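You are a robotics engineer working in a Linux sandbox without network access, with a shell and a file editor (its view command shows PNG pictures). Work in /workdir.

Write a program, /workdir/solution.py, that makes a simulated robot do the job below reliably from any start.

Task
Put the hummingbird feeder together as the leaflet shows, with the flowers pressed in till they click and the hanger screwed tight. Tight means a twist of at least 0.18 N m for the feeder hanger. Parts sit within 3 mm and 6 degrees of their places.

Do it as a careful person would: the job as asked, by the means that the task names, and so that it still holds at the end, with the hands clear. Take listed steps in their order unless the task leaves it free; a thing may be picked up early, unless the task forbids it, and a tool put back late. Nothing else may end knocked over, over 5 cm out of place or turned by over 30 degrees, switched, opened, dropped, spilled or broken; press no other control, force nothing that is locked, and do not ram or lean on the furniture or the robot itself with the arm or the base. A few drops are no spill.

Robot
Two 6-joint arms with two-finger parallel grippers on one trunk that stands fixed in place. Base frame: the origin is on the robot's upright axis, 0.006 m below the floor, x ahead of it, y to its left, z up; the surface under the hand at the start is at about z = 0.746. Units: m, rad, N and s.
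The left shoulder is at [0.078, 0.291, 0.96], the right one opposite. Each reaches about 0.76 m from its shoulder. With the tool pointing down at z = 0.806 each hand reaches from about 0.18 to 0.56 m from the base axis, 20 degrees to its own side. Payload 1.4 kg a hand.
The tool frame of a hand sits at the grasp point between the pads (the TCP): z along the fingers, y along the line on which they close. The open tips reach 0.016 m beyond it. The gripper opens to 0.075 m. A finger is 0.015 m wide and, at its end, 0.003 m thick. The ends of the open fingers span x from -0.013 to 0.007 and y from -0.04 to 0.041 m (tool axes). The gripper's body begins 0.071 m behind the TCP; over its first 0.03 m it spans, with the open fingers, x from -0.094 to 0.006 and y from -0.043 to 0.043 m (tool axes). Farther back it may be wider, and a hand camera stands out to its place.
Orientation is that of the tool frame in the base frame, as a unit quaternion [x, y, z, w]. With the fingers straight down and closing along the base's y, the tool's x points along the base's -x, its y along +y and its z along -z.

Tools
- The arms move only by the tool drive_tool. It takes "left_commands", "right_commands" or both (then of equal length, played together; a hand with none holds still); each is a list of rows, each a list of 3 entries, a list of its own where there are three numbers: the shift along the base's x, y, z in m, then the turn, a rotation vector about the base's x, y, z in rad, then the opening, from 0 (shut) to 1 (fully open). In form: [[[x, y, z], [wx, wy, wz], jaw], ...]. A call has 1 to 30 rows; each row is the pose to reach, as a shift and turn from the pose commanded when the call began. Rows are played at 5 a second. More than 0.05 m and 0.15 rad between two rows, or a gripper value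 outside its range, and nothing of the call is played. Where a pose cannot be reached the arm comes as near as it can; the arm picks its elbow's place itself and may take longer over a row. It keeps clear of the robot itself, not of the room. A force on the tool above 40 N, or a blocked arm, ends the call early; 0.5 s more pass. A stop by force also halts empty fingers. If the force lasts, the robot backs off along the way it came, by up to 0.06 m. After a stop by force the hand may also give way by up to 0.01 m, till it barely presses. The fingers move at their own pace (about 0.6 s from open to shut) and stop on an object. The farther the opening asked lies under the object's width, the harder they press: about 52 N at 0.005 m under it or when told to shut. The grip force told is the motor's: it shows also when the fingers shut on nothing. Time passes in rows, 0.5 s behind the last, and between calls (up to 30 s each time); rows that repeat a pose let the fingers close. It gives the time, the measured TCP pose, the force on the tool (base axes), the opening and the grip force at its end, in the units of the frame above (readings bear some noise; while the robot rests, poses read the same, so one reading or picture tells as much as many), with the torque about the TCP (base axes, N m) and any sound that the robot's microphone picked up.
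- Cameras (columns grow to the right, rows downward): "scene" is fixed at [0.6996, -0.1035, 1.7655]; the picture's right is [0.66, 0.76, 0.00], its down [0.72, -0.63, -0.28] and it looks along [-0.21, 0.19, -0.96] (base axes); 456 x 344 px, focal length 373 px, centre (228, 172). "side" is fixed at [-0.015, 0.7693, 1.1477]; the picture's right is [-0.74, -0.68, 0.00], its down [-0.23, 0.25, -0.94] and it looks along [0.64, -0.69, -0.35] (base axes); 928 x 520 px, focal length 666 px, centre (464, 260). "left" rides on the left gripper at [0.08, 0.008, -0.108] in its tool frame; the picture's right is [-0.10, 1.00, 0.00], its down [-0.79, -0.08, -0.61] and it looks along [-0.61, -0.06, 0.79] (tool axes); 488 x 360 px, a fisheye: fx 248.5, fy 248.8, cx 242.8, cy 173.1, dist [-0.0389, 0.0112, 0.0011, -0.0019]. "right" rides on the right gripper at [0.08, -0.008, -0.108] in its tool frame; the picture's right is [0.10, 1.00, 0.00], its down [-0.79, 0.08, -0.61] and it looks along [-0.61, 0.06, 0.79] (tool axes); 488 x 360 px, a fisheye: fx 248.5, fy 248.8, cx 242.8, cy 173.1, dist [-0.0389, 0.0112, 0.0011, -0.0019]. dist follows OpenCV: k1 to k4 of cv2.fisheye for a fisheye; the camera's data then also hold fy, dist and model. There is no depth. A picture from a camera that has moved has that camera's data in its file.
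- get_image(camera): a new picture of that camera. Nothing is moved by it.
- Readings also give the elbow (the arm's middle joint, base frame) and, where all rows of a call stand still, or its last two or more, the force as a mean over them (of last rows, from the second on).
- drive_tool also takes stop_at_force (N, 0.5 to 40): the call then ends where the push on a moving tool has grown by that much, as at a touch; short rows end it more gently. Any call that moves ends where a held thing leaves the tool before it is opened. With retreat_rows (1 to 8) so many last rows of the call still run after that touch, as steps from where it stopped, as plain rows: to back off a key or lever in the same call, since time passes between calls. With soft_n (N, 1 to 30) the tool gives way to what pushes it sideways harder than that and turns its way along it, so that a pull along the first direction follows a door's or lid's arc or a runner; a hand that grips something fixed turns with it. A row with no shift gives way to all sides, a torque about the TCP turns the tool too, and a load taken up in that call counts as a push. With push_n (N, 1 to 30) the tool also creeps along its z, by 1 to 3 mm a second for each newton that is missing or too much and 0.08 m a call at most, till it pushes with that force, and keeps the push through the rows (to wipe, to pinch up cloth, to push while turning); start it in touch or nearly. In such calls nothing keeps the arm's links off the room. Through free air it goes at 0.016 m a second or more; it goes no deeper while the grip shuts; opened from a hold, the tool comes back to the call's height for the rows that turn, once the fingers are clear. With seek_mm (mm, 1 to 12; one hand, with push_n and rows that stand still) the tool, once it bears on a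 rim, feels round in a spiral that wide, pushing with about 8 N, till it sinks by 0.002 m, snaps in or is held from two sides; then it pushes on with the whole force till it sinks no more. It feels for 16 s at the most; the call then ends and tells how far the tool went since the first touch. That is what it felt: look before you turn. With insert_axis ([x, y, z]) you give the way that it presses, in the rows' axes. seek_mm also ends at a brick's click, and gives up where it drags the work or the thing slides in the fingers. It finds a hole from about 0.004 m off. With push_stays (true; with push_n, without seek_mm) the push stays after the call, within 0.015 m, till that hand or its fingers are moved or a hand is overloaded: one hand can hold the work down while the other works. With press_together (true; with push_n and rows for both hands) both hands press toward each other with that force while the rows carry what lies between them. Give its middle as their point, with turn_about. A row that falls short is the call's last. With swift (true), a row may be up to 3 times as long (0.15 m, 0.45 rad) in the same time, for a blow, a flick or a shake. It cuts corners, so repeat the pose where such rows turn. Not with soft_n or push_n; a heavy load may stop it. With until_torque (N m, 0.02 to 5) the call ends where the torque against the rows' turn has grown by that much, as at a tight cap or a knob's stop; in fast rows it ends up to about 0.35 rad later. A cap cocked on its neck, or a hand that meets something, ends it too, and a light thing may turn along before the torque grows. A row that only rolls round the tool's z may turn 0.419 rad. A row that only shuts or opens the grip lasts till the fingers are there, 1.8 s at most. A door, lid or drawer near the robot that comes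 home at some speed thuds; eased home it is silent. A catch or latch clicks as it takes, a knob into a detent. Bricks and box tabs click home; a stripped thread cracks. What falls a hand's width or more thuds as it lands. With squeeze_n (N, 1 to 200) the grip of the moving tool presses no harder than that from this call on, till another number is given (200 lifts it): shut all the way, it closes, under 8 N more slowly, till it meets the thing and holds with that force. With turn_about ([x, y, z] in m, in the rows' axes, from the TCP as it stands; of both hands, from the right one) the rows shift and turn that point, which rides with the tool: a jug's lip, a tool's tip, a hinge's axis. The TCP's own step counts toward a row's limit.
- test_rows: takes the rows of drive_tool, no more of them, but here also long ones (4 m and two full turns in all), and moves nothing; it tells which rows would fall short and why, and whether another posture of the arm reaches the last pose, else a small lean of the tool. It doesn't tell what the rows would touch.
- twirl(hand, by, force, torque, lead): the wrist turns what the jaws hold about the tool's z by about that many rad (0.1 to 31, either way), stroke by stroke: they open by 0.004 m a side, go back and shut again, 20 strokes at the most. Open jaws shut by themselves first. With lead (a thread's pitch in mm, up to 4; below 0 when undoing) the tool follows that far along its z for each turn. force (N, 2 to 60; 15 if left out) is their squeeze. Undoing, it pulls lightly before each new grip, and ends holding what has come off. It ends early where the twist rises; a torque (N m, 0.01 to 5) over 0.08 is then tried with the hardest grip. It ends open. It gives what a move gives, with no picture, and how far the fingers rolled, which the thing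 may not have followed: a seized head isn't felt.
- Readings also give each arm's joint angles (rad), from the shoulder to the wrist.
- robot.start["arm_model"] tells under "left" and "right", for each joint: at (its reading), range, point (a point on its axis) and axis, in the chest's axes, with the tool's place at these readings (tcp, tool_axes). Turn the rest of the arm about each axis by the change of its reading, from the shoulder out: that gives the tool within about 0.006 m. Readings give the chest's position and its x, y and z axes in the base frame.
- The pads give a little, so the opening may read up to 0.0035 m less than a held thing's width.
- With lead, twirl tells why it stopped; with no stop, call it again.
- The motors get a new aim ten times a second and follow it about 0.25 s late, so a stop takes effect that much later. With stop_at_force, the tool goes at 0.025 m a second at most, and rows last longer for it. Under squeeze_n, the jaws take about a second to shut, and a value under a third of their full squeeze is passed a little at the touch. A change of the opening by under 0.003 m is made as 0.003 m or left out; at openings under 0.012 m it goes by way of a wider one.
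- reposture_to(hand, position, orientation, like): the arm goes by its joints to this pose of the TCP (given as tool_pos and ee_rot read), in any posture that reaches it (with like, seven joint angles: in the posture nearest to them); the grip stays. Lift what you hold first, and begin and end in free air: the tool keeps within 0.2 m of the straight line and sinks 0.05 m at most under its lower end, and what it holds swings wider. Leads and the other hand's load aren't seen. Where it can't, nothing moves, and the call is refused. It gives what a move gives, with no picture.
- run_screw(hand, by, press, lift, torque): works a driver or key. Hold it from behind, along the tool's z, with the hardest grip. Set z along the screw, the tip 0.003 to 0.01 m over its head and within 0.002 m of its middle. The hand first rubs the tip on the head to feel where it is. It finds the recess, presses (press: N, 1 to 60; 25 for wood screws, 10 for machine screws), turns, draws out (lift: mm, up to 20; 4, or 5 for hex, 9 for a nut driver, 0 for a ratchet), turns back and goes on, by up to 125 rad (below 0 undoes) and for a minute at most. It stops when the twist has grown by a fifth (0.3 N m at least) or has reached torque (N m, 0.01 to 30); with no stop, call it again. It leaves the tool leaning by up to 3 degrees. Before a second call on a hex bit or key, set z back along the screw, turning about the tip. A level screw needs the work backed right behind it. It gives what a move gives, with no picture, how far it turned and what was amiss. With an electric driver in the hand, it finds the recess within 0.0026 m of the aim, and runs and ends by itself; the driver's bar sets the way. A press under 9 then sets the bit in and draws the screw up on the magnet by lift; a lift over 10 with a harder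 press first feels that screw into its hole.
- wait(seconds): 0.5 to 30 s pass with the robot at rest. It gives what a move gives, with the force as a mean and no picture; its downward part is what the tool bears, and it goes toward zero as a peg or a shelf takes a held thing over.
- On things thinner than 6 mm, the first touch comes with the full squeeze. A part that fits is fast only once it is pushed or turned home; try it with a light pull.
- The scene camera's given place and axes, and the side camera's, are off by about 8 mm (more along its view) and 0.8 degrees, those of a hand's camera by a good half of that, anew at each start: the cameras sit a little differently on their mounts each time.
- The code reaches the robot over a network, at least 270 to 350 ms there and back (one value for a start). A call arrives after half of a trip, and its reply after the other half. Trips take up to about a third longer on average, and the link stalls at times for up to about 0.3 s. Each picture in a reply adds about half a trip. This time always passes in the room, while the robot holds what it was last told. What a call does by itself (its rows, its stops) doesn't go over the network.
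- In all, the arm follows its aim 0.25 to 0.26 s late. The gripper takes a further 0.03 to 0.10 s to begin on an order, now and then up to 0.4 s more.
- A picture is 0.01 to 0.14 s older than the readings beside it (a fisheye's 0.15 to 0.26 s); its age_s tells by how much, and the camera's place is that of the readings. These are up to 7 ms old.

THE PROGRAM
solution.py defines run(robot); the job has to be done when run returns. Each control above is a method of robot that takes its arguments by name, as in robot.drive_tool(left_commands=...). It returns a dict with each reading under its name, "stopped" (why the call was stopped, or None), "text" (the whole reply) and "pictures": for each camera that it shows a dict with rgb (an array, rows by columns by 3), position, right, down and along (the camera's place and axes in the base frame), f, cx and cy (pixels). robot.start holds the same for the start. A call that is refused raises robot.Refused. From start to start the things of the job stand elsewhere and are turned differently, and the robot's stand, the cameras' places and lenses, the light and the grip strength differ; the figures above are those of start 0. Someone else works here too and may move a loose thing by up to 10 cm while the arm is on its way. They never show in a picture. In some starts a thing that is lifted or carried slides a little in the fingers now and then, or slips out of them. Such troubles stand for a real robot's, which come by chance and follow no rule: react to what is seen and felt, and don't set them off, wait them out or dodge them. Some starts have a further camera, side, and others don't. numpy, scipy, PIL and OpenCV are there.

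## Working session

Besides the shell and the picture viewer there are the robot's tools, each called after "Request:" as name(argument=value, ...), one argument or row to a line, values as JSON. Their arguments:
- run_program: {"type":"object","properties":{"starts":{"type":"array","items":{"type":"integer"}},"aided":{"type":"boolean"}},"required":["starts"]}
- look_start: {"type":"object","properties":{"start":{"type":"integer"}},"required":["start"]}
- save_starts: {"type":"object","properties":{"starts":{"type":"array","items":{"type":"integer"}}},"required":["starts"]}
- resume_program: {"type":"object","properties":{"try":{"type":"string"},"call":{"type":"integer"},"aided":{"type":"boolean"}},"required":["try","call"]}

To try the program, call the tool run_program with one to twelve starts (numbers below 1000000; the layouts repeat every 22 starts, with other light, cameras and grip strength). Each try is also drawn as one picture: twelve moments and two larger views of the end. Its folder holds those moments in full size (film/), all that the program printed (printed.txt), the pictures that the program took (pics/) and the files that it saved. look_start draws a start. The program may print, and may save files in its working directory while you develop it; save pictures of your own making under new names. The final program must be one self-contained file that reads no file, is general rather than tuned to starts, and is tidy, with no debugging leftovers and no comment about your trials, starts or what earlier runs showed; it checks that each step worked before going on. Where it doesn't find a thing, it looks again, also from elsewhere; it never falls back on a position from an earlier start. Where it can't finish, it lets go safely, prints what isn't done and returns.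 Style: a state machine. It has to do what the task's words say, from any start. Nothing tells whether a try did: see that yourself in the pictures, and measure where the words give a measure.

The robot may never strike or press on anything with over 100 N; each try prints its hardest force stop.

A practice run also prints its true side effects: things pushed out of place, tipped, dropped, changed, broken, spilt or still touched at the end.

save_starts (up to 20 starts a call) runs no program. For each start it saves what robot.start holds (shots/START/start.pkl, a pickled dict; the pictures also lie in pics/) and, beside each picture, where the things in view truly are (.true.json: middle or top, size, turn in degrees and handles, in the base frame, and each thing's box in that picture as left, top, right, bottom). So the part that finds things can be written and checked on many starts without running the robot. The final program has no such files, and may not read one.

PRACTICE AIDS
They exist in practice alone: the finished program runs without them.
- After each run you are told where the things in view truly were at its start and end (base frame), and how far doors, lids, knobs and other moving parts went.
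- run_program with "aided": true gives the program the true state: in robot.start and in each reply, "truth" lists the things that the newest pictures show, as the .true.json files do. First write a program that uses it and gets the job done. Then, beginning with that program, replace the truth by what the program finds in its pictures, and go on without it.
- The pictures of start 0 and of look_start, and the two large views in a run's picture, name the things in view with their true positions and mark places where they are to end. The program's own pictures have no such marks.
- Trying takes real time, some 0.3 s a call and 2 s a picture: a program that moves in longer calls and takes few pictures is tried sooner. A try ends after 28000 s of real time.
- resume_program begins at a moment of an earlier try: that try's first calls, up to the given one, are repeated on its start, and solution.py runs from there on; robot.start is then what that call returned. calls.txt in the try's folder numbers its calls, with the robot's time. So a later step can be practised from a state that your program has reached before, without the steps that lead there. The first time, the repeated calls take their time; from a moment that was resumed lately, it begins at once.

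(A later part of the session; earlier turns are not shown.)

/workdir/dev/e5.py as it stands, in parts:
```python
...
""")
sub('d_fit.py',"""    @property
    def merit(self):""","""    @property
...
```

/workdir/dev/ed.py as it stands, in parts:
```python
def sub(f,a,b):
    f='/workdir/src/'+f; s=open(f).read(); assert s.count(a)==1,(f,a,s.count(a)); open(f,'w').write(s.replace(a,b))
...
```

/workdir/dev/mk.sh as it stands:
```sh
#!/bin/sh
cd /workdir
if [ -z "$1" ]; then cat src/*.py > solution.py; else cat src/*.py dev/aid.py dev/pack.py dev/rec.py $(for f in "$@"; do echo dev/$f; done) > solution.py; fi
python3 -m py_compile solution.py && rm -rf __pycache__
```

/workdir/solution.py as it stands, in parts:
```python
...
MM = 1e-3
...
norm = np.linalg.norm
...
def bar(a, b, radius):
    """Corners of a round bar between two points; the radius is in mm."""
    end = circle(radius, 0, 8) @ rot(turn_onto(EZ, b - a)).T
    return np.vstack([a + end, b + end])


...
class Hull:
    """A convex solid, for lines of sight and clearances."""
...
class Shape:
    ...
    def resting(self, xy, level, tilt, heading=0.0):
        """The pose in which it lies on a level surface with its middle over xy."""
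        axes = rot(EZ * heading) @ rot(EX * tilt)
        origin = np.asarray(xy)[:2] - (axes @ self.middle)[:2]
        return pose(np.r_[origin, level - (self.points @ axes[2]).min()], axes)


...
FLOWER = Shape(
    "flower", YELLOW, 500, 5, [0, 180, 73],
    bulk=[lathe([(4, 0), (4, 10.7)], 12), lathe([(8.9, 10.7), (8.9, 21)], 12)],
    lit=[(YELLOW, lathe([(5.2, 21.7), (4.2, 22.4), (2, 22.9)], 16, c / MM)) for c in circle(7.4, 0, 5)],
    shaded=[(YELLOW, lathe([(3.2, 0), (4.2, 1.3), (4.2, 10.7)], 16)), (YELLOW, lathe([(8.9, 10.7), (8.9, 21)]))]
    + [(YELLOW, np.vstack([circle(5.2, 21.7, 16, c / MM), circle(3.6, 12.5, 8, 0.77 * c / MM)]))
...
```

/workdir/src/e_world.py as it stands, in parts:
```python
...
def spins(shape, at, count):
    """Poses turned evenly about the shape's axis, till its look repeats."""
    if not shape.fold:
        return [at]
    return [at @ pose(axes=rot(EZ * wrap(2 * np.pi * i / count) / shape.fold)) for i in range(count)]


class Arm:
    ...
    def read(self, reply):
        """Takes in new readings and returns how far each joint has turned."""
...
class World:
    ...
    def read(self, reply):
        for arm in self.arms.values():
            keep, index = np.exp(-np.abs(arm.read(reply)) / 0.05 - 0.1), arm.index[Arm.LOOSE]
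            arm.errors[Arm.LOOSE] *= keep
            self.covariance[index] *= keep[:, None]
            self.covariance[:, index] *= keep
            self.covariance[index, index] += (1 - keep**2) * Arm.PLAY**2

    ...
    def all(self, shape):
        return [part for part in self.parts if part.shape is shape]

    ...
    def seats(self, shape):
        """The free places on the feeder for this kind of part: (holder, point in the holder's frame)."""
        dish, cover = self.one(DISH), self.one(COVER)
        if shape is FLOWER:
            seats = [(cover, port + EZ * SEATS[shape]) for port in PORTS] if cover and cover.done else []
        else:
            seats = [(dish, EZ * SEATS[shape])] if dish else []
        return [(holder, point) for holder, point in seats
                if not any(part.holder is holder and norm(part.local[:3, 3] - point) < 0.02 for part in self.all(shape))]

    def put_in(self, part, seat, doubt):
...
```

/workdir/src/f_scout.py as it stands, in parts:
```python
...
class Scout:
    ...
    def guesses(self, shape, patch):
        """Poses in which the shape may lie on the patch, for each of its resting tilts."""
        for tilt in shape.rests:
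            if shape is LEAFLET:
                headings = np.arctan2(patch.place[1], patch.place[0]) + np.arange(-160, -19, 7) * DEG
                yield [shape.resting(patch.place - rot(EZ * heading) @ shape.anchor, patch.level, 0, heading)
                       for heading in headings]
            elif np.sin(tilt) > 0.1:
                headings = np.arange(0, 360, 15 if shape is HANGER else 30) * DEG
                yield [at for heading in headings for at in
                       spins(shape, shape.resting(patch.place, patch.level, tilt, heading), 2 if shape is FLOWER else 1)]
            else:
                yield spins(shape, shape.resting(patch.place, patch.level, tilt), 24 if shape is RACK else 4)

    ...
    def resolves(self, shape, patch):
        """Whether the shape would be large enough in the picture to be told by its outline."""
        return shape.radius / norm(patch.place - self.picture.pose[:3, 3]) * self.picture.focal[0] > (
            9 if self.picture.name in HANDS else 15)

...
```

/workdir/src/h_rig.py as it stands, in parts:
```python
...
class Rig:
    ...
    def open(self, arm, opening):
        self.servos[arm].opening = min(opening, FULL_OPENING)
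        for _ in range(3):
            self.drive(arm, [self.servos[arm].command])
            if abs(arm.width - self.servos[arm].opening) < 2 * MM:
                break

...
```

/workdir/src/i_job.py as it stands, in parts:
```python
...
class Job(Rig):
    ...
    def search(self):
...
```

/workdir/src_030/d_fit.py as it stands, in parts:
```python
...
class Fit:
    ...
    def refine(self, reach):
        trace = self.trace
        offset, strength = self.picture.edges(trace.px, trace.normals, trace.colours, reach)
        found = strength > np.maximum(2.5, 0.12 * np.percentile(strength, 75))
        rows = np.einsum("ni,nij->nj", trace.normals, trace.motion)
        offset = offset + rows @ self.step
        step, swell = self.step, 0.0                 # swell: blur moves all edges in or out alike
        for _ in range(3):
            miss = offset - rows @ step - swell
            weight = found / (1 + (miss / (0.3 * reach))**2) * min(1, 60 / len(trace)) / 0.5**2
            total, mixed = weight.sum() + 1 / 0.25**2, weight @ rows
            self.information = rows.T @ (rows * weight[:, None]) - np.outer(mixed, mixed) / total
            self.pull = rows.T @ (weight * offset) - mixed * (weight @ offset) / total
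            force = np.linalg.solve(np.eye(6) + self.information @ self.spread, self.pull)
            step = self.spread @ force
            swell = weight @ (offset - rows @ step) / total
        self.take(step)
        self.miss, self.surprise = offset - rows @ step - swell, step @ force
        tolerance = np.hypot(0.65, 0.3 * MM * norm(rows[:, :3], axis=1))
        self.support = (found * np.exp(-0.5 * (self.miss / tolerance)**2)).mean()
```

```bash
cd /workdir/dev; cat > tw.py <<'E'
import sys,glob,re
for d in sorted(sum((glob.glob(f'/workdir/runs/{r}_*') for r in sys.argv[1:]),[])):
    try: L=open(d+'/o.txt').read().split('\n')
    except: continue
    i=max((k for k,l in enumerate(L) if '== INSERT hanger' in l),default=None)
    if i is None: continue
    s=''
    for l in L[i:]:
        if '== SCREW' in l: s+='|'
        m=re.search(r'push (\d+) dev \[(.*?)\] F \[(.*?)\] M (\S+)(.*)',l)
        if m and int(m[1])>5: s+=f' {float(m[4])*100:.0f}'+m[5]
    snaps=len(set(l.split()[0] for k,l in enumerate(L) if 'snap' in l and 'push 0' in l))
    print(d.split('/')[-1],snaps,s[-110:], set(w for l in L if ' push ' in l or 'BUMP' in l for w in l.split(' M ')[1].split()[1:]))
E
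python3 tw.py 030 032; grep -c BUMP ../runs/03[02]*/o.txt | tr '\n' ' '
```

```text
030_start122 5 | 1 1 3 4| 1 1 3 0| -4 1 1 5| 0 -1 4 6 4 1 6| 0 0 9 2 6 8 -1| 0 0 6 -1 0 5 4| -3 30 29 {'snap'}
030_start139 5 | -2 5 1 4| 0 1 4 -2| -4 0 4 0| 4 4 -1 3 0 1 2| 0 0 0 1 3 -1 2| 0 3 -2 4 1 6 24| 13 25 27 29 {'snap'}
030_start34 5 | -3 3 2 -1| -1 0 1 0| 4 0 2 2| 3 -1 3 3 2 -2 0| 2 -1 2 1 -1 1 1| 4 0 3 -1 2 1 18| -4 2 32 28 {'snap'}
030_start61 5 | 5 0 4 -3| -4 2 0 1| 0 2 0 2| 0 3 3 3 0 2 0| 3 2 2 4 -1 2 4| 3 0 -1 0 3 4 15| 4 24 25 28 24 30 {'snap'}
030_start68 5 | 0 0 -1 5| 2 -1 -1 1| -2 2 0 0| -3 1 4 2 1 1 -1| -3 2 2 3 1 0 2| 1 0 3 2 3 5 4| 1 23 31 29 {'snap'}
030_start78 5 | 1 1 4 1| 3 1 -1 3| 1 2 8 0| -2 4 2 1 6 4 0| 2 3 3 3 0 3 1| -2 0 0 0 3 2 5| -1 22 26 29 {'snap'}
030_start80 5 | 2 -2 1 4| 3 2 2 -3| 0 2 -1 1| 0 -3 2 3 0 2 6| -2 0 2 5 -1 -2 4| 6 4 2 0 0 3 9| 2 22 21 28 24 28 {'snap'}
030_start96 5 | -1 5 1 4| -1 6 2 -3| 0 3 -1 1| 1 2 4 4 2 2 -1| 1 3 2 2 2 0 2| 5 1 1 3 6 5 9| -4 19 21 27 29 {'snap'}
032_start108 5 | -1 1 4 1| 1 -1 1 3| 0 2 2 3| -1 -1 0 0 5 0 1| 0 0 -1 0 5 3 1| 3 2 0 5 -2 -7 3| 1 23 33 26 {'snap'}
032_start130 5 | 1 2 3 2| -1 -2 0 2| 1 -2 0 -2| 0 0 2 -2 -1 2 4| 5 2 5 2 4 -1 2| 3 2 1 -1 0 3 19| 1 10 29 30 {'snap'}
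032_start46 5 | 4 -3 3 3| 1 3 3 3| 0 6 0 1| 1 -2 0 2 1 4 0| -1 3 -2 2 7 3 0| 1 6 6 3 3 3 4| 2 27 30 {'snap'}
032_start48 5 | -1 3 4 1| 1 5 3 1| 0 3 1 6| -1 2 4 -3 1 -1 -3| 0 2 3 1 9 2 4| -2 6 -1 5 0 4 5| 2 20 26 31 {'snap'}
032_start56 5 | -2 3 3 0| -2 3 5 1| 0 -3 6 3| 1 2 7 1 3 0 1| 0 3 -3 0 0 -1 3| -2 4 -1 2 1 -4 1| -3 18 29 30 {'snap'}
032_start64 5 | 4 1 0 4| -2 1 2 2| 2 1 1 0| 0 2 6 2 -3 1 2| -4 1 4 -1 -4 1 0| -3 2 -1 -2 0 4 13| -2 24 23 24 30 30 {'snap'}
032_start86 5 | 1 1 3 2| -1 1 4 2| 1 -2 -1 -2| 0 1 3 0 1 2 0| -3 4 1 4 2 0 1| 9 -1 -1 2 3 3 8| 2 32 25 36 {'snap'}
032_start90 5 | 2 7 2 2| -2 4 1 0| -3 3 6 -1| -6 5 1 3 5 1 1| -2 4 2 2 6 1 -3| 1 2 4 3 2 2 8| -3 43 26 {'snap'}
../runs/030_start108/o.txt:0 ../runs/030_start122/o.txt:0 ../runs/030_start130/o.txt:0 ../runs/030_start139/o.txt:0 ../runs/030_start34/o.txt:0 ../runs/030_start46/o.txt:0 ../runs/030_start61/o.txt:0 ../runs/030_start64/o.txt:0 ../runs/030_start68/o.txt:0 ../runs/030_start78/o.txt:0 ../runs/030_start80/o.txt:0 ../runs/030_start96/o.txt:0 ../runs/032_start108/o.txt:0 ../runs/032_start130/o.txt:0 ../runs/032_start46/o.txt:0 ../runs/032_start48/o.txt:0 ../runs/032_start56/o.txt:1 ../runs/032_start64/o.txt:0 ../runs/032_start86/o.txt:1 ../runs/032_start90/o.txt:0 
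```

```bash
cd /workdir && cat src/b_picture.py; sed -n 110,140p src/c_shapes.py; awk 'length>120{print FILENAME":"FNR": "$0}' src/*.py; dev/mk.sh; python3 -m pyflakes solution.py 2>&1 | head; python3 - <<'E'
import ast,re,collections
src=open('/workdir/solution.py').read(); t=ast.parse(src)
names=collections.Counter(re.findall(r'[A-Za-z_]\w*',src))
for n in ast.walk(t):
    if isinstance(n,(ast.FunctionDef,ast.ClassDef)) and names[n.name]<2: print('unused',n.name)
    if isinstance(n,ast.Name) and isinstance(n.ctx,ast.Store) and names[n.id]<2: print('unused var',n.id)
    if isinstance(n,ast.Attribute) and isinstance(n.ctx,ast.Store) and len(re.findall(r'\.'+n.attr+r'\b',src))<2: print('unused attr',n.attr)
E
grep -h BUMP runs/032*/o.txt
```

```text
# ---------------------------------------------------------------------------
# Pictures
# ---------------------------------------------------------------------------
RED, YELLOW, GREEN, DARK, BRIGHT = range(5)


def sample(image, px):
    """Bilinear lookup of a one-channel picture at (..., 2) pixel positions."""
    h, w = image.shape
    u, v = np.clip(px[..., 0], 0, w - 1.001), np.clip(px[..., 1], 0, h - 1.001)
    i, j = v.astype(int), u.astype(int)
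    a, b = v - i, u - j
    return ((1 - a) * ((1 - b) * image[i, j] + b * image[i, j + 1])
            + a * ((1 - b) * image[i + 1, j] + b * image[i + 1, j + 1]))


def grown(mask, by):
    return cv2.dilate(mask, np.ones((2 * by + 1, 2 * by + 1), np.uint8))


class Picture:
    """A white-balanced picture with its lens model, colour scores and colour masks."""

    def __init__(self, name, data):
        self.name = name
        self.focal = np.array([data["f"], data.get("fy", data["f"])])
        self.centre = np.array([data["cx"], data["cy"]])
        self.dist = np.array(data["dist"]) if data.get("model") == "fisheye" else None
        axes = np.array([data["right"], data["down"], data["along"]]).T
        self.given = pose(data["position"], Rotation.from_matrix(axes).as_matrix())
        self.pose = self.given
        rgb = cv2.GaussianBlur(np.asarray(data["rgb"], np.float32), (0, 0), 0.6)
        self.size = np.array(rgb.shape[1::-1])
        self.rgb = rgb / self.cast(rgb)
        r, g, b = np.moveaxis(self.rgb, -1, 0)
        level, light = self.rgb.max(-1) + 12, 60 * np.log(self.rgb.mean(-1) + 60)
        self.score = [r - g, np.minimum(r, g) - b, g - r, -light, light]
        self.mask = [(r - g > 0.36 * level) & (g - b < 0.3 * (r - b)),
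                     (r - b > 0.42 * level) & (g - b > 0.42 * (r - b)) & (r > 0.95 * g),
                     (g - r > 0.16 * level) & (g - b > 0.1 * level)]

    @staticmethod
    def cast(rgb):
        """The colour of the nearly grey surfaces."""
        px = rgb[::4, ::4].reshape(-1, 3)
        px = px[(px.min(1) > 45) & (px.max(1) < 245)]
        px = px / px.mean(1, keepdims=True)
        cast = np.ones(3, np.float32)
        for spread in (0.25, 0.1, 0.05):
            near = px[np.abs(px - cast).max(1) < spread]
            if len(near) > 200:
                cast = np.median(near, 0)
        return cast

    def distort(self, angle):
        return angle * np.polyval(np.r_[self.dist[::-1], 1], angle**2)

    def project(self, points):
        """Pixels of points given in the camera's frame."""
        xy, z = points[..., :2], points[..., 2:]
        if self.dist is None:
            return xy / np.maximum(z, 1e-3) * self.focal + self.centre
        r = np.maximum(norm(xy, axis=-1, keepdims=True), 1e-12)
        return xy / r * self.distort(np.minimum(np.arctan2(r, z), 1.5)) * self.focal + self.centre

    def rays(self, px):
        """Unit directions of pixels, in the camera's frame."""
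        xy = (np.asarray(px, float) - self.centre) / self.focal
        if self.dist is None:
            return unit(np.concatenate([xy, np.ones_like(xy[..., :1])], -1))
        angle = r = norm(xy, axis=-1, keepdims=True)
        for _ in range(5):
            angle = angle + r - self.distort(angle)
        return np.concatenate([unit(xy) * np.sin(angle), np.cos(angle)], -1)

    def pixels(self, points):
        return self.project(apply(inv(self.pose), points))

    def on_level(self, px, z):
        """Where the pixels' rays meet the level plane at height z."""
        d = self.rays(px) @ self.pose[:3, :3].T
        return self.pose[:3, 3] + d * (z - self.pose[2, 3]) / np.minimum(d[..., 2:], -1e-3)

    def shows(self, px):
        """Which pixels lie in the picture."""
        inside = ((px > 2) & (px < self.size - 3)).all(-1)
        if self.dist is not None:
            inside &= norm((px - self.centre) / self.focal, axis=-1) < 1.0
        return inside

    def edges(self, px, normals, colours, reach):
        """Offset along each outward normal to where its colour falls off, and how steeply."""
        steps = np.arange(-reach - 1, reach + 1.01, 0.5)
        lines = px[:, None] + steps[:, None] * normals[:, None]
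        profile = np.zeros(lines.shape[:2])
        for colour in np.unique(colours):
            profile[colours == colour] = sample(self.score[colour], lines[colours == colour])
        fall, steps = profile[:, :-2] - profile[:, 2:], steps[1:-1]
        peaks = (fall[:, 1:-1] >= fall[:, :-2]) & (fall[:, 1:-1] >= fall[:, 2:])
        best = (fall[:, 1:-1] * peaks * (1 - 0.4 * (steps[1:-1] / reach)**2)).argmax(1)
        rows = np.arange(len(px))
        a, b, c = fall[rows, best], fall[rows, best + 1], fall[rows, best + 2]
        offset = steps[best + 1] + 0.25 * np.clip((c - a) / np.maximum(2 * b - a - c, 1e-6), -1, 1)
        return offset, b * peaks[rows, best]



        pieces, areas = [], []
        for i, (colour, corners) in enumerate(self.lit + self.shaded):
            layer = int(i < len(self.lit) or eye[2] < self.height or distance < 0.16)
            xy = flat(corners)
            order = cv2.convexHull(xy.astype(np.float32), returnPoints=False)[:, 0]
            areas.append((colour, layer, xy[order]))
            pieces.append(rim(corners[order], 2) + (colour, layer))
        for colour, corners, radius in self.wires:
            points, out = rim(corners, 3)
            pieces += [(points + s * radius * out, s * out, colour, 1) for s in (1, -1)]
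        for colour, corners, side in self.holes:
            if side * unit(eye - corners[0])[2] > 0.3 and (colour < DARK or pixel < 1.2 * MM):
                pieces.append(rim(corners[::side], 1.5 if colour < DARK else 3) + (colour, 2))
        points, out = (np.vstack([p[i] for p in pieces]) for i in (0, 1))
        colours, layers = (np.repeat([p[i] for p in pieces], [len(p[0]) for p in pieces]) for i in (2, 3))
        beside = points + 1.5 * pixel * out
        probes = np.stack([flat(beside), flat(points - 2.5 * pixel * out)])
        keep = np.ones(len(points), bool)
        for colour, layer, polygon in areas:
            inward = sides_of(polygon)[:, ::-1] * [-1, 1]
            outer, inner = (probes @ inward.T >= (polygon * inward).sum(1)).all(-1)
            keep &= ~((colours == colour) & ((outer & (layers <= layer)) | (inner & (layers < layer))))
        for colour, corners, radius in self.wires:
            core = along(corners, radius)[0]
            gaps = norm(probes[0][:, None] - flat(core), axis=-1) * norm(core - eye, axis=1)
            keep &= (colours != colour) | (gaps.min(1) > radius)
        for hull in self.hulls:
            keep &= ~hull.hides(eye, np.where(layers[:, None] == 2, points, beside), -0.8 * MM)
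        return points[keep], out[keep], colours[keep]

src/e_world.py:142:         return [Hull(bar(*link)) for link in ((p[1], p[2], 48), (p[2], p[3], 45), (p[3], wrist, 42), (wrist, motor, 34))]
src/e_world.py:295:                 if not any(part.holder is holder and norm(part.local[:3, 3] - point) < 0.02 for part in self.all(shape))]
src/f_scout.py:90:                        spins(shape, shape.resting(patch.place, patch.level, tilt, heading), 2 if shape is FLOWER else 1)]
src/f_scout.py:169:                        if all(norm(patch.place - place) > 4 * MM for place in tried) and self.resolves(wanted[-1], patch)]
python3.13: No module named pyflakes
unused __len__
20 BUMP dev [0.6 3.1 -0.6] F [2 4 1] M -0.01
211 BUMP dev [-1.4 -0.3 -1.8] F [-5 3 1] M -0.04
```

```bash
cd /workdir/dev && python3 - <<'E'
from ed import *
sub('e_world.py','''        return [Hull(bar(*link)) for link in ((p[1], p[2], 48), (p[2], p[3], 45), (p[3], wrist, 42), (wrist, motor, 34))]
''','''        links = (p[1], p[2], 48), (p[2], p[3], 45), (p[3], wrist, 42), (wrist, motor, 34)
        return [Hull(bar(*link)) for link in links]
''')
sub('e_world.py','''        return [(holder, point) for holder, point in seats
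                if not any(part.holder is holder and norm(part.local[:3, 3] - point) < 0.02 for part in self.all(shape))]
''','''        return [(holder, point) for holder, point in seats if not any(
            part.holder is holder and norm(part.local[:3, 3] - point) < 0.02 for part in self.all(shape))]
''')
sub('f_scout.py','''                yield [at for heading in headings for at in
                       spins(shape, shape.resting(patch.place, patch.level, tilt, heading), 2 if shape is FLOWER else 1)]
''','''                lying = [shape.resting(patch.place, patch.level, tilt, heading) for heading in headings]
                yield [spun for at in lying for spun in spins(shape, at, 2 if shape is FLOWER else 1)]
''')
sub('f_scout.py','''                       if all(norm(patch.place - place) > 4 * MM for place in tried) and self.resolves(wanted[-1], patch)]
''','''                       if self.resolves(wanted[-1], patch) and all(norm(patch.place - at) > 4 * MM for at in tried)]
''')
sub('d_fit.py','''        self.miss, self.surprise = offset''','''        miss, self.surprise = offset''')
sub('d_fit.py','''(self.miss / tolerance)''','''(miss / tolerance)''')
E
./mk.sh; awk 'length>120' ../solution.py; grep -n "#" ../solution.py | grep -v -- "-----" | cut -c1-150 | head -80
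```

```text
13:# Poses (4 x 4 matrices, base frame unless the name says otherwise)
110:# Arm kinematics
116:    ZERO = np.array([0, 0, np.pi / 2, 0, np.pi / 2, 0])    # upper arm up, the rest straight ahead
179:# Pictures
285:# Shapes (a part's origin is the middle of its underside, its z is its axis)
437:SHEET = pose(EZ * 5 * MM, rot(EX * 60 * DEG))        # the leaflet's face
491:# The bench's top and the wall at its right end, measured from the rack that is screwed to it.
495:# Heights of the parts' undersides at home: over the dish's underside, and a flower's over its port.
549:# Fitting a shape's outline to a picture
567:        self.motion = np.concatenate([shift, cross(lever[:, None], shift)], -1)   # pixels per step
650:        step, swell = self.step, 0.0                 # swell: blur moves all edges in or out alike
667:# What is known about the arms, the cameras and the parts (one Kalman filter)
669:PLATFORM = Hull(box((-75, 172), (-442, 442), (795, 863)))       # the arms stand on it
717:    # Joint offsets, base shift and lean, sag, play in the joints, camera mount, and
718:    # steps of the tool that grow as the elbow straightens beyond each of the knees.
818:        self.proof = 0.0             # the greatest share of its whole outline that a picture has borne out
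819:        self.done = False            # it is home on the feeder
822:        self.failures = []           # the tool poses with which the work on it has gone wrong
839:        self.fallen = set()          # kinds of part that may have come to lie in any way
1014:            if np.sin(tilt) > 0.1 and part.shape is not HANGER:      # free to roll
1131:            # The first fit sets the camera's aim, so that one leads with which the others agree best.
1138:# Free room over the table
1190:# Finding things that are not where they are expected
1192:Patch = namedtuple("Patch", "place radius level")      # level: height of the surface that it lies on
1409:# Planning grasps and regrasps
1410:#
1411:# In a proper grasp the fingers close on a level line across a part's axis.  Pitch and tilt
1412:# are angles about that line, so the grasp keeps their difference, its lean.
1414:# Where a part is held: how high on its axis, how wide it is there, and that point's tool x and z.
1424:FOOT_GRIPS = grips_in_mm({FLOWER: (12.3, 24, -4, 6.5), GUARD: (4, 48, -2, 7)})        # from the underside
1427:# Tilts (degrees) at which a part may be let go over the table, and the tilts it then settles at.
1473:        self.next = {}           # grasp -> (cost to the end, hold in which it is let go, whether that is the goal)
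1621:# Moving and looking
1634:    SLACK = np.array([2.0, 6.5, 2.5, 4.5, 4.0, 4.0]) * 1e-3      # rad by which a joint trails
1635:    GIVE = 1 / np.array([80, 80, 80, 10, 10, 10])                # rad for each N m
1636:    WEIGHTS = np.repeat([1, 0.2], 3)                             # of a miss in place and of one in angle
1674:            turns = np.linalg.pinv(rows, 0.025) @ (self.WEIGHTS * miss)      # none along a stretched arm
1892:# The state machine
1895:    SURVEY = "survey"            # find the large things and calibrate the arms on them
1896:    SEARCH = "search"            # inspect unexplained colour; sweep the table for what is missing
1897:    CHOOSE = "choose"            # take the leaflet's next step
1898:    APPROACH = "approach"        # plan a grasp and look at the part from just above it
1899:    RAKE = "rake"                # draw a part nearer that is too far away to grasp
1901:    CARRY = "carry"              # to the feeder, or to a free spot for a better grasp
1903:    INSERT = "insert"            # over the rod, into a port or onto the stud
1904:    VERIFY = "verify"            # see that the part sits in its place
1905:    PRESS = "press"              # a flower, till it clicks
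1906:    SCREW = "screw"              # the hanger, by one stroke
1907:    CHECK = "check"              # look the finished feeder over
1913:# Heights (mm) over its seat: where a part's foot meets a rim on its way down, and where that way ends.
1915:# Places that together cover the table: arm, bearing (degrees, outward) and distance.
1918:PROUD = 3.5 * MM                 # a flower or the hanger stands so high over its seat before it is driven home
1919:TIGHT = 0.25                     # N m, with a margin over the 0.18 that is asked
1929:        self.arm, self.part = self.arms[0], None         # the arm at work, and the part that it works on
1930:        self.pick = self.goal = None                     # the holds in which that is taken and let go
1931:        self.planned, self.proper = None, True           # the pose that the pick is for; False: a mere pinch
1932:        self.dish_place = None                           # where the dish is being moved to
1934:        self.screwed, self.twists = 0.0, [0.0]           # how far the hanger has turned, and against what
1944:            except Exception as setback:         # an unforeseen fault is met like any other setback
2069:            if shape is HANGER:          # upright, with room for a half turn clockwise
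2074:            else:                        # tipped forward, so that the camera sees under the part
2207:        def lowest(at):              # of the load, and of the fingers once they have opened
2239:        if part.shape is COVER:          # a port over a spoke, as in the leaflet
2309:        def tool(height):            # the edge of the shut fingertips over the flower's middle
2365:        # Once the thread has caught, a firm push keeps the dish from turning along.
2394:            part.done = part.clicked     # a flower that has clicked is in, unless its port is seen to be empty
```

View /workdir/runs/032_start46/film.png

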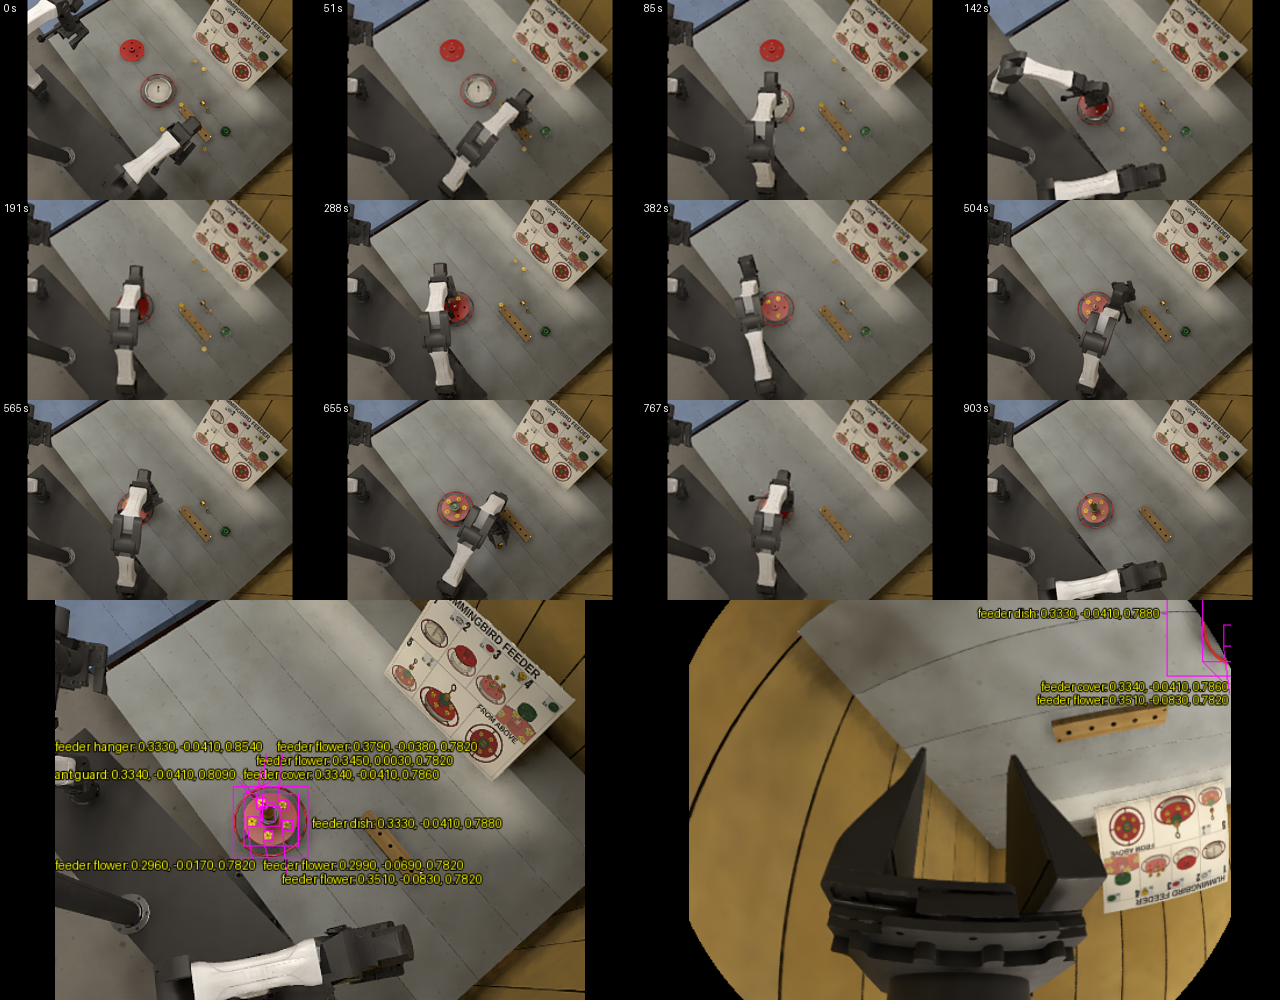

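Request:
run_program(
  starts=[140,141,142,143,144,145,146,147,148,149,150,151],
)

```text
start 140: the program ran to its end; ended at 825 s after 430 calls; force stops 0; side effects: none; picture: runs/033_start140/film.png
truly, at the start (base frame, m): feeder dish middle [0.469, -0.039, 0.78], turned 60.0 degrees; feeder cover middle [0.534, 0.217, 0.755], turned -106.0 degrees; ant guard middle [0.52, -0.228, 0.747], turned -26.0 degrees; feeder flower middle [0.452, -0.383, 0.751], turned -19.0 degrees; feeder flower middle [0.577, -0.358, 0.751], turned -104.0 degrees; feeder flower middle [0.603, -0.233, 0.751], turned 158.0 degrees; feeder flower middle [0.686, -0.284, 0.751], turned -123.0 degrees; feeder flower middle [0.692, -0.177, 0.751], turned -32.0 degrees; feeder hanger middle [0.554, -0.428, 0.749], turned 169.0 degrees
truly, at the end (base frame, m): feeder dish middle [0.317, -0.027, 0.78], turned 44.0 degrees; feeder cover middle [0.317, -0.028, 0.778], turned -170.0 degrees; ant guard middle [0.317, -0.028, 0.801], turned -27.0 degrees; feeder flower middle [0.357, -0.048, 0.774], turned 89.0 degrees; feeder flower middle [0.349, 0.004, 0.774], turned -85.0 degrees; feeder flower middle [0.273, -0.035, 0.774], turned 172.0 degrees; feeder flower middle [0.31, -0.072, 0.774], turned -90.0 degrees; feeder flower middle [0.296, 0.012, 0.774], turned -18.0 degrees; feeder hanger middle [0.317, -0.027, 0.846], turned 40.0 degrees
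The feeder is put together.

start 141: the program ran to its end; ended at 1021 s after 536 calls; force stops 0; side effects: none; picture: runs/033_start141/film.png
truly, at the start (base frame, m): feeder dish middle [0.622, 0.173, 0.774], turned 0.0 degrees; feeder cover middle [0.582, 0.402, 0.749], turned 53.0 degrees; ant guard middle [0.605, -0.02, 0.741], turned 171.0 degrees; feeder flower middle [0.396, -0.163, 0.745], turned 60.0 degrees; feeder flower middle [0.347, 0.022, 0.745], turned 68.0 degrees; feeder flower middle [0.56, -0.233, 0.745], turned -164.0 degrees; feeder flower middle [0.524, -0.253, 0.745], turned -22.0 degrees; feeder flower middle [0.322, -0.299, 0.745], turned 172.0 degrees; feeder hanger middle [0.407, 0.164, 0.743], turned 19.0 degrees
truly, at the end (base frame, m): feeder dish middle [0.369, 0.343, 0.774], turned 2.0 degrees; feeder cover middle [0.369, 0.342, 0.772], turned 23.0 degrees; ant guard middle [0.369, 0.343, 0.795], turned -173.0 degrees; feeder flower middle [0.399, 0.308, 0.768], turned 97.0 degrees; feeder flower middle [0.411, 0.36, 0.768], turned 103.0 degrees; feeder flower middle [0.366, 0.387, 0.768], turned -123.0 degrees; feeder flower middle [0.346, 0.304, 0.768], turned 71.0 degrees; feeder flower middle [0.325, 0.353, 0.768], turned -11.0 degrees; feeder hanger middle [0.369, 0.343, 0.84], turned 146.0 degrees
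grasp: the flower is not between the fingers
The feeder is put together.

start 142: the program ran to its end; ended at 826 s after 439 calls; force stops 0; side effects: none; picture: runs/033_start142/film.png
truly, at the start (base frame, m): feeder dish middle [0.469, 0.11, 0.785], turned -103.0 degrees; feeder cover middle [0.448, 0.407, 0.76], turned 152.0 degrees; ant guard middle [0.536, -0.15, 0.752], turned 119.0 degrees; feeder flower middle [0.673, 0.042, 0.756], turned -82.0 degrees; feeder flower middle [0.615, 0.039, 0.756], turned -162.0 degrees; feeder flower middle [0.417, -0.146, 0.756], turned 122.0 degrees; feeder flower middle [0.348, -0.036, 0.756], turned 103.0 degrees; feeder flower middle [0.263, -0.026, 0.756], turned -24.0 degrees; feeder hanger middle [0.677, 0.18, 0.753], turned -138.0 degrees
truly, at the end (base frame, m): feeder dish middle [0.319, 0.134, 0.785], turned 46.0 degrees; feeder cover middle [0.319, 0.134, 0.783], turned -98.0 degrees; ant guard middle [0.319, 0.134, 0.806], turned -47.0 degrees; feeder flower middle [0.359, 0.114, 0.779], turned -8.0 degrees; feeder flower middle [0.274, 0.126, 0.779], turned 26.0 degrees; feeder flower middle [0.35, 0.166, 0.779], turned -46.0 degrees; feeder flower middle [0.313, 0.089, 0.779], turned -94.0 degrees; feeder flower middle [0.297, 0.174, 0.779], turned 151.0 degrees; feeder hanger middle [0.319, 0.134, 0.851], turned 100.0 degrees
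The feeder is put together.

start 143: the program ran to its end; ended at 804 s after 413 calls; force stops 0; side effects: none; picture: runs/033_start143/film.png
truly, at the start (base frame, m): feeder dish middle [0.486, 0.085, 0.79], turned -35.0 degrees; feeder cover middle [0.387, 0.342, 0.765], turned 4.0 degrees; ant guard middle [0.596, -0.156, 0.758], turned -139.0 degrees; feeder flower middle [0.379, -0.096, 0.761], turned 47.0 degrees; feeder flower middle [0.607, -0.233, 0.761], turned -19.0 degrees; feeder flower middle [0.38, -0.403, 0.761], turned -6.0 degrees; feeder flower middle [0.282, -0.193, 0.761], turned -131.0 degrees; feeder flower middle [0.536, -0.289, 0.761], turned 36.0 degrees; feeder hanger middle [0.5, -0.12, 0.759], turned -167.0 degrees
truly, at the end (base frame, m): feeder dish middle [0.313, 0.062, 0.79], turned -82.0 degrees; feeder cover middle [0.313, 0.061, 0.788], turned -79.0 degrees; ant guard middle [0.313, 0.061, 0.812], turned -127.0 degrees; feeder flower middle [0.358, 0.056, 0.784], turned 29.0 degrees; feeder flower middle [0.321, 0.017, 0.784], turned 39.0 degrees; feeder flower middle [0.332, 0.102, 0.784], turned 38.0 degrees; feeder flower middle [0.274, 0.04, 0.784], turned -166.0 degrees; feeder flower middle [0.28, 0.092, 0.784], turned 34.0 degrees; feeder hanger middle [0.313, 0.062, 0.856], turned -106.0 degrees
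The feeder is put together.

start 144: the program ran to its end; ended at 930 s after 470 calls; force stops 0; side effects: none; picture: runs/033_start144/film.png
truly, at the start (base frame, m): feeder dish middle [0.685, 0.126, 0.771], turned -5.0 degrees; feeder cover middle [0.489, 0.373, 0.746], turned -136.0 degrees; ant guard middle [0.518, 0.099, 0.739], turned -79.0 degrees; feeder flower middle [0.41, 0.121, 0.742], turned -156.0 degrees; feeder flower middle [0.724, -0.211, 0.742], turned 90.0 degrees; feeder flower middle [0.583, -0.004, 0.742], turned 111.0 degrees; feeder flower middle [0.42, -0.314, 0.742], turned -95.0 degrees; feeder flower middle [0.362, 0.009, 0.742], turned -116.0 degrees; feeder hanger middle [0.621, -0.079, 0.74], turned -14.0 degrees
truly, at the end (base frame, m): feeder dish middle [0.32, -0.139, 0.771], turned -74.0 degrees; feeder cover middle [0.32, -0.139, 0.769], turned 118.0 degrees; ant guard middle [0.32, -0.139, 0.793], turned -131.0 degrees; feeder flower middle [0.298, -0.1, 0.765], turned 147.0 degrees; feeder flower middle [0.275, -0.147, 0.765], turned 127.0 degrees; feeder flower middle [0.313, -0.184, 0.765], turned 92.0 degrees; feeder flower middle [0.36, -0.159, 0.765], turned -92.0 degrees; feeder flower middle [0.351, -0.107, 0.765], turned -157.0 degrees; feeder hanger middle [0.32, -0.139, 0.837], turned 30.0 degrees
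The feeder is put together.

start 145: the program ran to its end; ended at 918 s after 469 calls; force stops 0; side effects: none; picture: runs/033_start145/film.png
truly, at the start (base frame, m): feeder dish middle [0.574, 0.073, 0.786], turned 76.0 degrees; feeder cover middle [0.542, 0.38, 0.761], turned 9.0 degrees; ant guard middle [0.647, -0.104, 0.753], turned 154.0 degrees; feeder flower middle [0.382, -0.315, 0.757], turned -26.0 degrees; feeder flower middle [0.541, -0.231, 0.757], turned -59.0 degrees; feeder flower middle [0.29, -0.068, 0.757], turned -152.0 degrees; feeder flower middle [0.403, 0.021, 0.757], turned 157.0 degrees; feeder flower middle [0.293, 0.052, 0.757], turned 147.0 degrees; feeder hanger middle [0.296, -0.307, 0.755], turned 18.0 degrees
truly, at the end (base frame, m): feeder dish middle [0.336, 0.178, 0.786], turned 66.0 degrees; feeder cover middle [0.335, 0.177, 0.784], turned -43.0 degrees; ant guard middle [0.335, 0.178, 0.807], turned -170.0 degrees; feeder flower middle [0.316, 0.136, 0.78], turned 25.0 degrees; feeder flower middle [0.29, 0.182, 0.78], turned -26.0 degrees; feeder flower middle [0.368, 0.147, 0.78], turned -116.0 degrees; feeder flower middle [0.326, 0.221, 0.78], turned 155.0 degrees; feeder flower middle [0.374, 0.199, 0.78], turned -163.0 degrees; feeder hanger middle [0.336, 0.178, 0.852], turned -147.0 degrees
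grasp: stopped in row 7 (right hand): the held thing left the tool; the commanded pose is now the measured one
The feeder is put together.

start 146: the program ran to its end; ended at 840 s after 428 calls; force stops 0; side effects: none; picture: runs/033_start146/film.png
truly, at the start (base frame, m): feeder dish middle [0.421, 0.16, 0.785], turned -107.0 degrees; feeder cover middle [0.558, 0.37, 0.76], turned -74.0 degrees; ant guard middle [0.59, 0.0, 0.753], turned 169.0 degrees; feeder flower middle [0.329, -0.178, 0.756], turned 128.0 degrees; feeder flower middle [0.516, -0.157, 0.756], turned -64.0 degrees; feeder flower middle [0.421, -0.151, 0.756], turned 31.0 degrees; feeder flower middle [0.348, -0.118, 0.756], turned -50.0 degrees; feeder flower middle [0.547, -0.213, 0.756], turned 85.0 degrees; feeder hanger middle [0.345, -0.03, 0.754], turned -67.0 degrees
truly, at the end (base frame, m): feeder dish middle [0.291, 0.105, 0.785], turned -163.0 degrees; feeder cover middle [0.291, 0.104, 0.783], turned -163.0 degrees; ant guard middle [0.291, 0.104, 0.807], turned 174.0 degrees; feeder flower middle [0.248, 0.091, 0.779], turned 142.0 degrees; feeder flower middle [0.318, 0.14, 0.779], turned -15.0 degrees; feeder flower middle [0.333, 0.09, 0.779], turned 21.0 degrees; feeder flower middle [0.29, 0.059, 0.779], turned -51.0 degrees; feeder flower middle [0.265, 0.141, 0.779], turned 152.0 degrees; feeder hanger middle [0.291, 0.105, 0.851], turned -59.0 degrees
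The feeder is put together.

start 147: the program ran to its end; ended at 1060 s after 513 calls; force stops 0; side effects: none; picture: runs/033_start147/film.png
truly, at the start (base frame, m): feeder dish middle [0.419, 0.133, 0.779], turned 15.0 degrees; feeder cover middle [0.55, 0.345, 0.754], turned 14.0 degrees; ant guard middle [0.688, -0.037, 0.746], turned 162.0 degrees; feeder flower middle [0.382, -0.221, 0.75], turned -13.0 degrees; feeder flower middle [0.618, 0.095, 0.75], turned 92.0 degrees; feeder flower middle [0.575, 0.04, 0.75], turned -37.0 degrees; feeder flower middle [0.361, -0.077, 0.75], turned -150.0 degrees; feeder flower middle [0.545, -0.22, 0.75], turned -132.0 degrees; feeder hanger middle [0.342, -0.274, 0.748], turned -119.0 degrees
truly, at the end (base frame, m): feeder dish middle [0.412, 0.131, 0.779], turned -4.0 degrees; feeder cover middle [0.411, 0.131, 0.777], turned -42.0 degrees; ant guard middle [0.411, 0.131, 0.8], turned 172.0 degrees; feeder flower middle [0.393, 0.09, 0.773], turned 76.0 degrees; feeder flower middle [0.402, 0.175, 0.773], turned 73.0 degrees; feeder flower middle [0.445, 0.101, 0.773], turned -69.0 degrees; feeder flower middle [0.367, 0.136, 0.773], turned -62.0 degrees; feeder flower middle [0.451, 0.154, 0.773], turned 37.0 degrees; feeder hanger middle [0.412, 0.131, 0.845], turned -21.0 degrees
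insert: stopped in row 7 (right hand): the held thing left the tool; the commanded pose is now the measured one
approach: the flower is not where it was
The feeder is put together.

start 148: the program ran to its end; ended at 899 s after 463 calls; force stops 0; side effects: none; picture: runs/033_start148/film.png
truly, at the start (base frame, m): feeder dish middle [0.487, 0.082, 0.79], turned 23.0 degrees; feeder cover middle [0.515, 0.315, 0.765], turned 15.0 degrees; ant guard middle [0.581, -0.082, 0.758], turned 104.0 degrees; feeder flower middle [0.377, -0.167, 0.761], turned 53.0 degrees; feeder flower middle [0.459, -0.239, 0.758], turned -67.0 degrees; feeder flower middle [0.313, -0.227, 0.761], turned 6.0 degrees; feeder flower middle [0.68, -0.274, 0.761], turned 143.0 degrees; feeder flower middle [0.649, -0.06, 0.761], turned -1.0 degrees; feeder hanger middle [0.566, -0.24, 0.759], turned 31.0 degrees
truly, at the end (base frame, m): feeder dish middle [0.322, 0.015, 0.79], turned -9.0 degrees; feeder cover middle [0.322, 0.016, 0.788], turned -49.0 degrees; ant guard middle [0.323, 0.015, 0.811], turned 118.0 degrees; feeder flower middle [0.278, 0.026, 0.784], turned 63.0 degrees; feeder flower middle [0.363, 0.033, 0.784], turned -21.0 degrees; feeder flower middle [0.299, -0.023, 0.784], turned -16.0 degrees; feeder flower middle [0.351, -0.018, 0.784], turned -128.0 degrees; feeder flower middle [0.318, 0.06, 0.784], turned 101.0 degrees; feeder hanger middle [0.322, 0.015, 0.856], turned -37.0 degrees
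The feeder is put together.

start 149: the program ran to its end; ended at 777 s after 420 calls; force stops 0; side effects: none; picture: runs/033_start149/film.png
truly, at the start (base frame, m): feeder dish middle [0.563, 0.185, 0.775], turned -30.0 degrees; feeder cover middle [0.419, 0.446, 0.75], turned -113.0 degrees; ant guard middle [0.622, -0.024, 0.742], turned -77.0 degrees; feeder flower middle [0.407, 0.056, 0.746], turned 144.0 degrees; feeder flower middle [0.398, 0.171, 0.746], turned 140.0 degrees; feeder flower middle [0.376, 0.268, 0.746], turned -106.0 degrees; feeder flower middle [0.299, 0.199, 0.746], turned -27.0 degrees; feeder flower middle [0.638, -0.243, 0.746], turned 25.0 degrees; feeder hanger middle [0.445, -0.184, 0.743], turned 126.0 degrees
truly, at the end (base frame, m): feeder dish middle [0.293, -0.033, 0.775], turned -108.0 degrees; feeder cover middle [0.292, -0.033, 0.773], turned 145.0 degrees; ant guard middle [0.292, -0.033, 0.796], turned -81.0 degrees; feeder flower middle [0.337, -0.033, 0.769], turned 157.0 degrees; feeder flower middle [0.256, -0.06, 0.769], turned 47.0 degrees; feeder flower middle [0.307, -0.076, 0.769], turned 162.0 degrees; feeder flower middle [0.306, 0.01, 0.769], turned -75.0 degrees; feeder flower middle [0.256, -0.007, 0.769], turned 141.0 degrees; feeder hanger middle [0.293, -0.033, 0.841], turned 152.0 degrees
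The feeder is put together.

start 150: the program ran to its end; ended at 898 s after 457 calls; force stops 0; side effects: none; picture: runs/033_start150/film.png
truly, at the start (base frame, m): feeder dish middle [0.574, 0.061, 0.79], turned 177.0 degrees; feeder cover middle [0.557, 0.329, 0.765], turned 72.0 degrees; ant guard middle [0.63, -0.232, 0.758], turned -109.0 degrees; feeder flower middle [0.536, -0.264, 0.761], turned 139.0 degrees; feeder flower middle [0.404, -0.255, 0.761], turned 161.0 degrees; feeder flower middle [0.593, -0.303, 0.761], turned 15.0 degrees; feeder flower middle [0.489, -0.115, 0.761], turned 118.0 degrees; feeder flower middle [0.346, 0.037, 0.761], turned -130.0 degrees; feeder hanger middle [0.369, -0.351, 0.759], turned -66.0 degrees
truly, at the end (base frame, m): feeder dish middle [0.294, -0.121, 0.79], turned 115.0 degrees; feeder cover middle [0.294, -0.121, 0.788], turned -17.0 degrees; ant guard middle [0.294, -0.121, 0.812], turned -96.0 degrees; feeder flower middle [0.295, -0.166, 0.784], turned -138.0 degrees; feeder flower middle [0.337, -0.134, 0.784], turned 141.0 degrees; feeder flower middle [0.251, -0.136, 0.784], turned 11.0 degrees; feeder flower middle [0.32, -0.084, 0.784], turned 99.0 degrees; feeder flower middle [0.267, -0.085, 0.784], turned -179.0 degrees; feeder hanger middle [0.294, -0.121, 0.856], turned -50.0 degrees
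approach: the flower is not where it was
The feeder is put together.

start 151: the program ran to its end; ended at 856 s after 449 calls; force stops 0; side effects: none; picture: runs/033_start151/film.png
truly, at the start (base frame, m): feeder dish middle [0.603, -0.033, 0.779], turned -104.0 degrees; feeder cover middle [0.5, 0.343, 0.754], turned -65.0 degrees; ant guard middle [0.383, -0.265, 0.747], turned 103.0 degrees; feeder flower middle [0.574, 0.163, 0.75], turned -14.0 degrees; feeder flower middle [0.567, 0.209, 0.75], turned -1.0 degrees; feeder flower middle [0.271, -0.124, 0.75], turned 162.0 degrees; feeder flower middle [0.369, -0.141, 0.75], turned 112.0 degrees; feeder flower middle [0.395, 0.181, 0.75], turned 174.0 degrees; feeder hanger middle [0.607, -0.263, 0.748], turned 26.0 degrees
truly, at the end (base frame, m): feeder dish middle [0.294, 0.017, 0.779], turned -89.0 degrees; feeder cover middle [0.294, 0.017, 0.777], turned -129.0 degrees; ant guard middle [0.294, 0.017, 0.801], turned 149.0 degrees; feeder flower middle [0.252, 0.033, 0.773], turned -57.0 degrees; feeder flower middle [0.338, 0.029, 0.773], turned -16.0 degrees; feeder flower middle [0.319, -0.02, 0.773], turned 174.0 degrees; feeder flower middle [0.296, 0.062, 0.773], turned 124.0 degrees; feeder flower middle [0.266, -0.018, 0.773], turned 98.0 degrees; feeder hanger middle [0.294, 0.017, 0.845], turned 159.0 degrees
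approach: the hanger is not where it was
The feeder is put together.
```

```bash
cd /workdir && cp solution.py dev/final_033.py && rm -rf src_030 && cp -r src dev/src_033; ls runs/033_start140; ls runs/033_start140/pics | tail -3; cat > dev/ends.py <<'E'
import sys,glob,cv2,numpy as np
ims=[]
for d in sorted(glob.glob(f'/workdir/runs/{sys.argv[1]}_*')):
    f=sorted(glob.glob(d+'/pics/*.png'))[-1]; im=cv2.imread(f); b,g,r=cv2.split(im.astype(int))
    m=((g-r>25)&(g-b>12)).astype(np.uint8); n,l,st,c=cv2.connectedComponentsWithStats(m); c=c[1+st[1:,4].argmax()] if n>1 else np.array([244,180])
    k=1.7; im=cv2.warpAffine(im,np.array([[k,0,170-k*c[0]],[0,k,190-k*c[1]]]),(340,340),flags=cv2.INTER_CUBIC)[::-1,::-1].copy()
    cv2.putText(im,d.split('start')[-1],(4,16),0,.55,(255,255,0),1); ims.append(im)
while len(ims)%4: ims.append(ims[0]*0)
cv2.imwrite('/workdir/dev/a.png',np.vstack([np.hstack(ims[i:i+4]) for i in range(0,len(ims),4)]))
E
python3 dev/ends.py 033; tail -22 runs/033_start140/calls.txt | cut -c1-200
```

```text
calls.txt
film
film.png
pics
printed.txt
solution.py
472_right.png
474_right.json
474_right.png
409 777.0 s drive_tool
410 778.7 s drive_tool
411 779.9 s drive_tool
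412 786.3 s drive_tool
413 786.8 s get_image
414 788.8 s drive_tool
415 791.1 s drive_tool
416 792.3 s drive_tool
417 794.0 s drive_tool
418 795.5 s drive_tool
419 796.9 s drive_tool
420 798.5 s drive_tool
421 800.1 s drive_tool
422 801.4 s drive_tool
423 805.8 s drive_tool
424 809.1 s drive_tool
425 809.4 s get_image
426 813.1 s drive_tool
427 813.5 s get_image
428 818.5 s drive_tool
429 818.9 s get_image
430 824.5 s drive_tool
```

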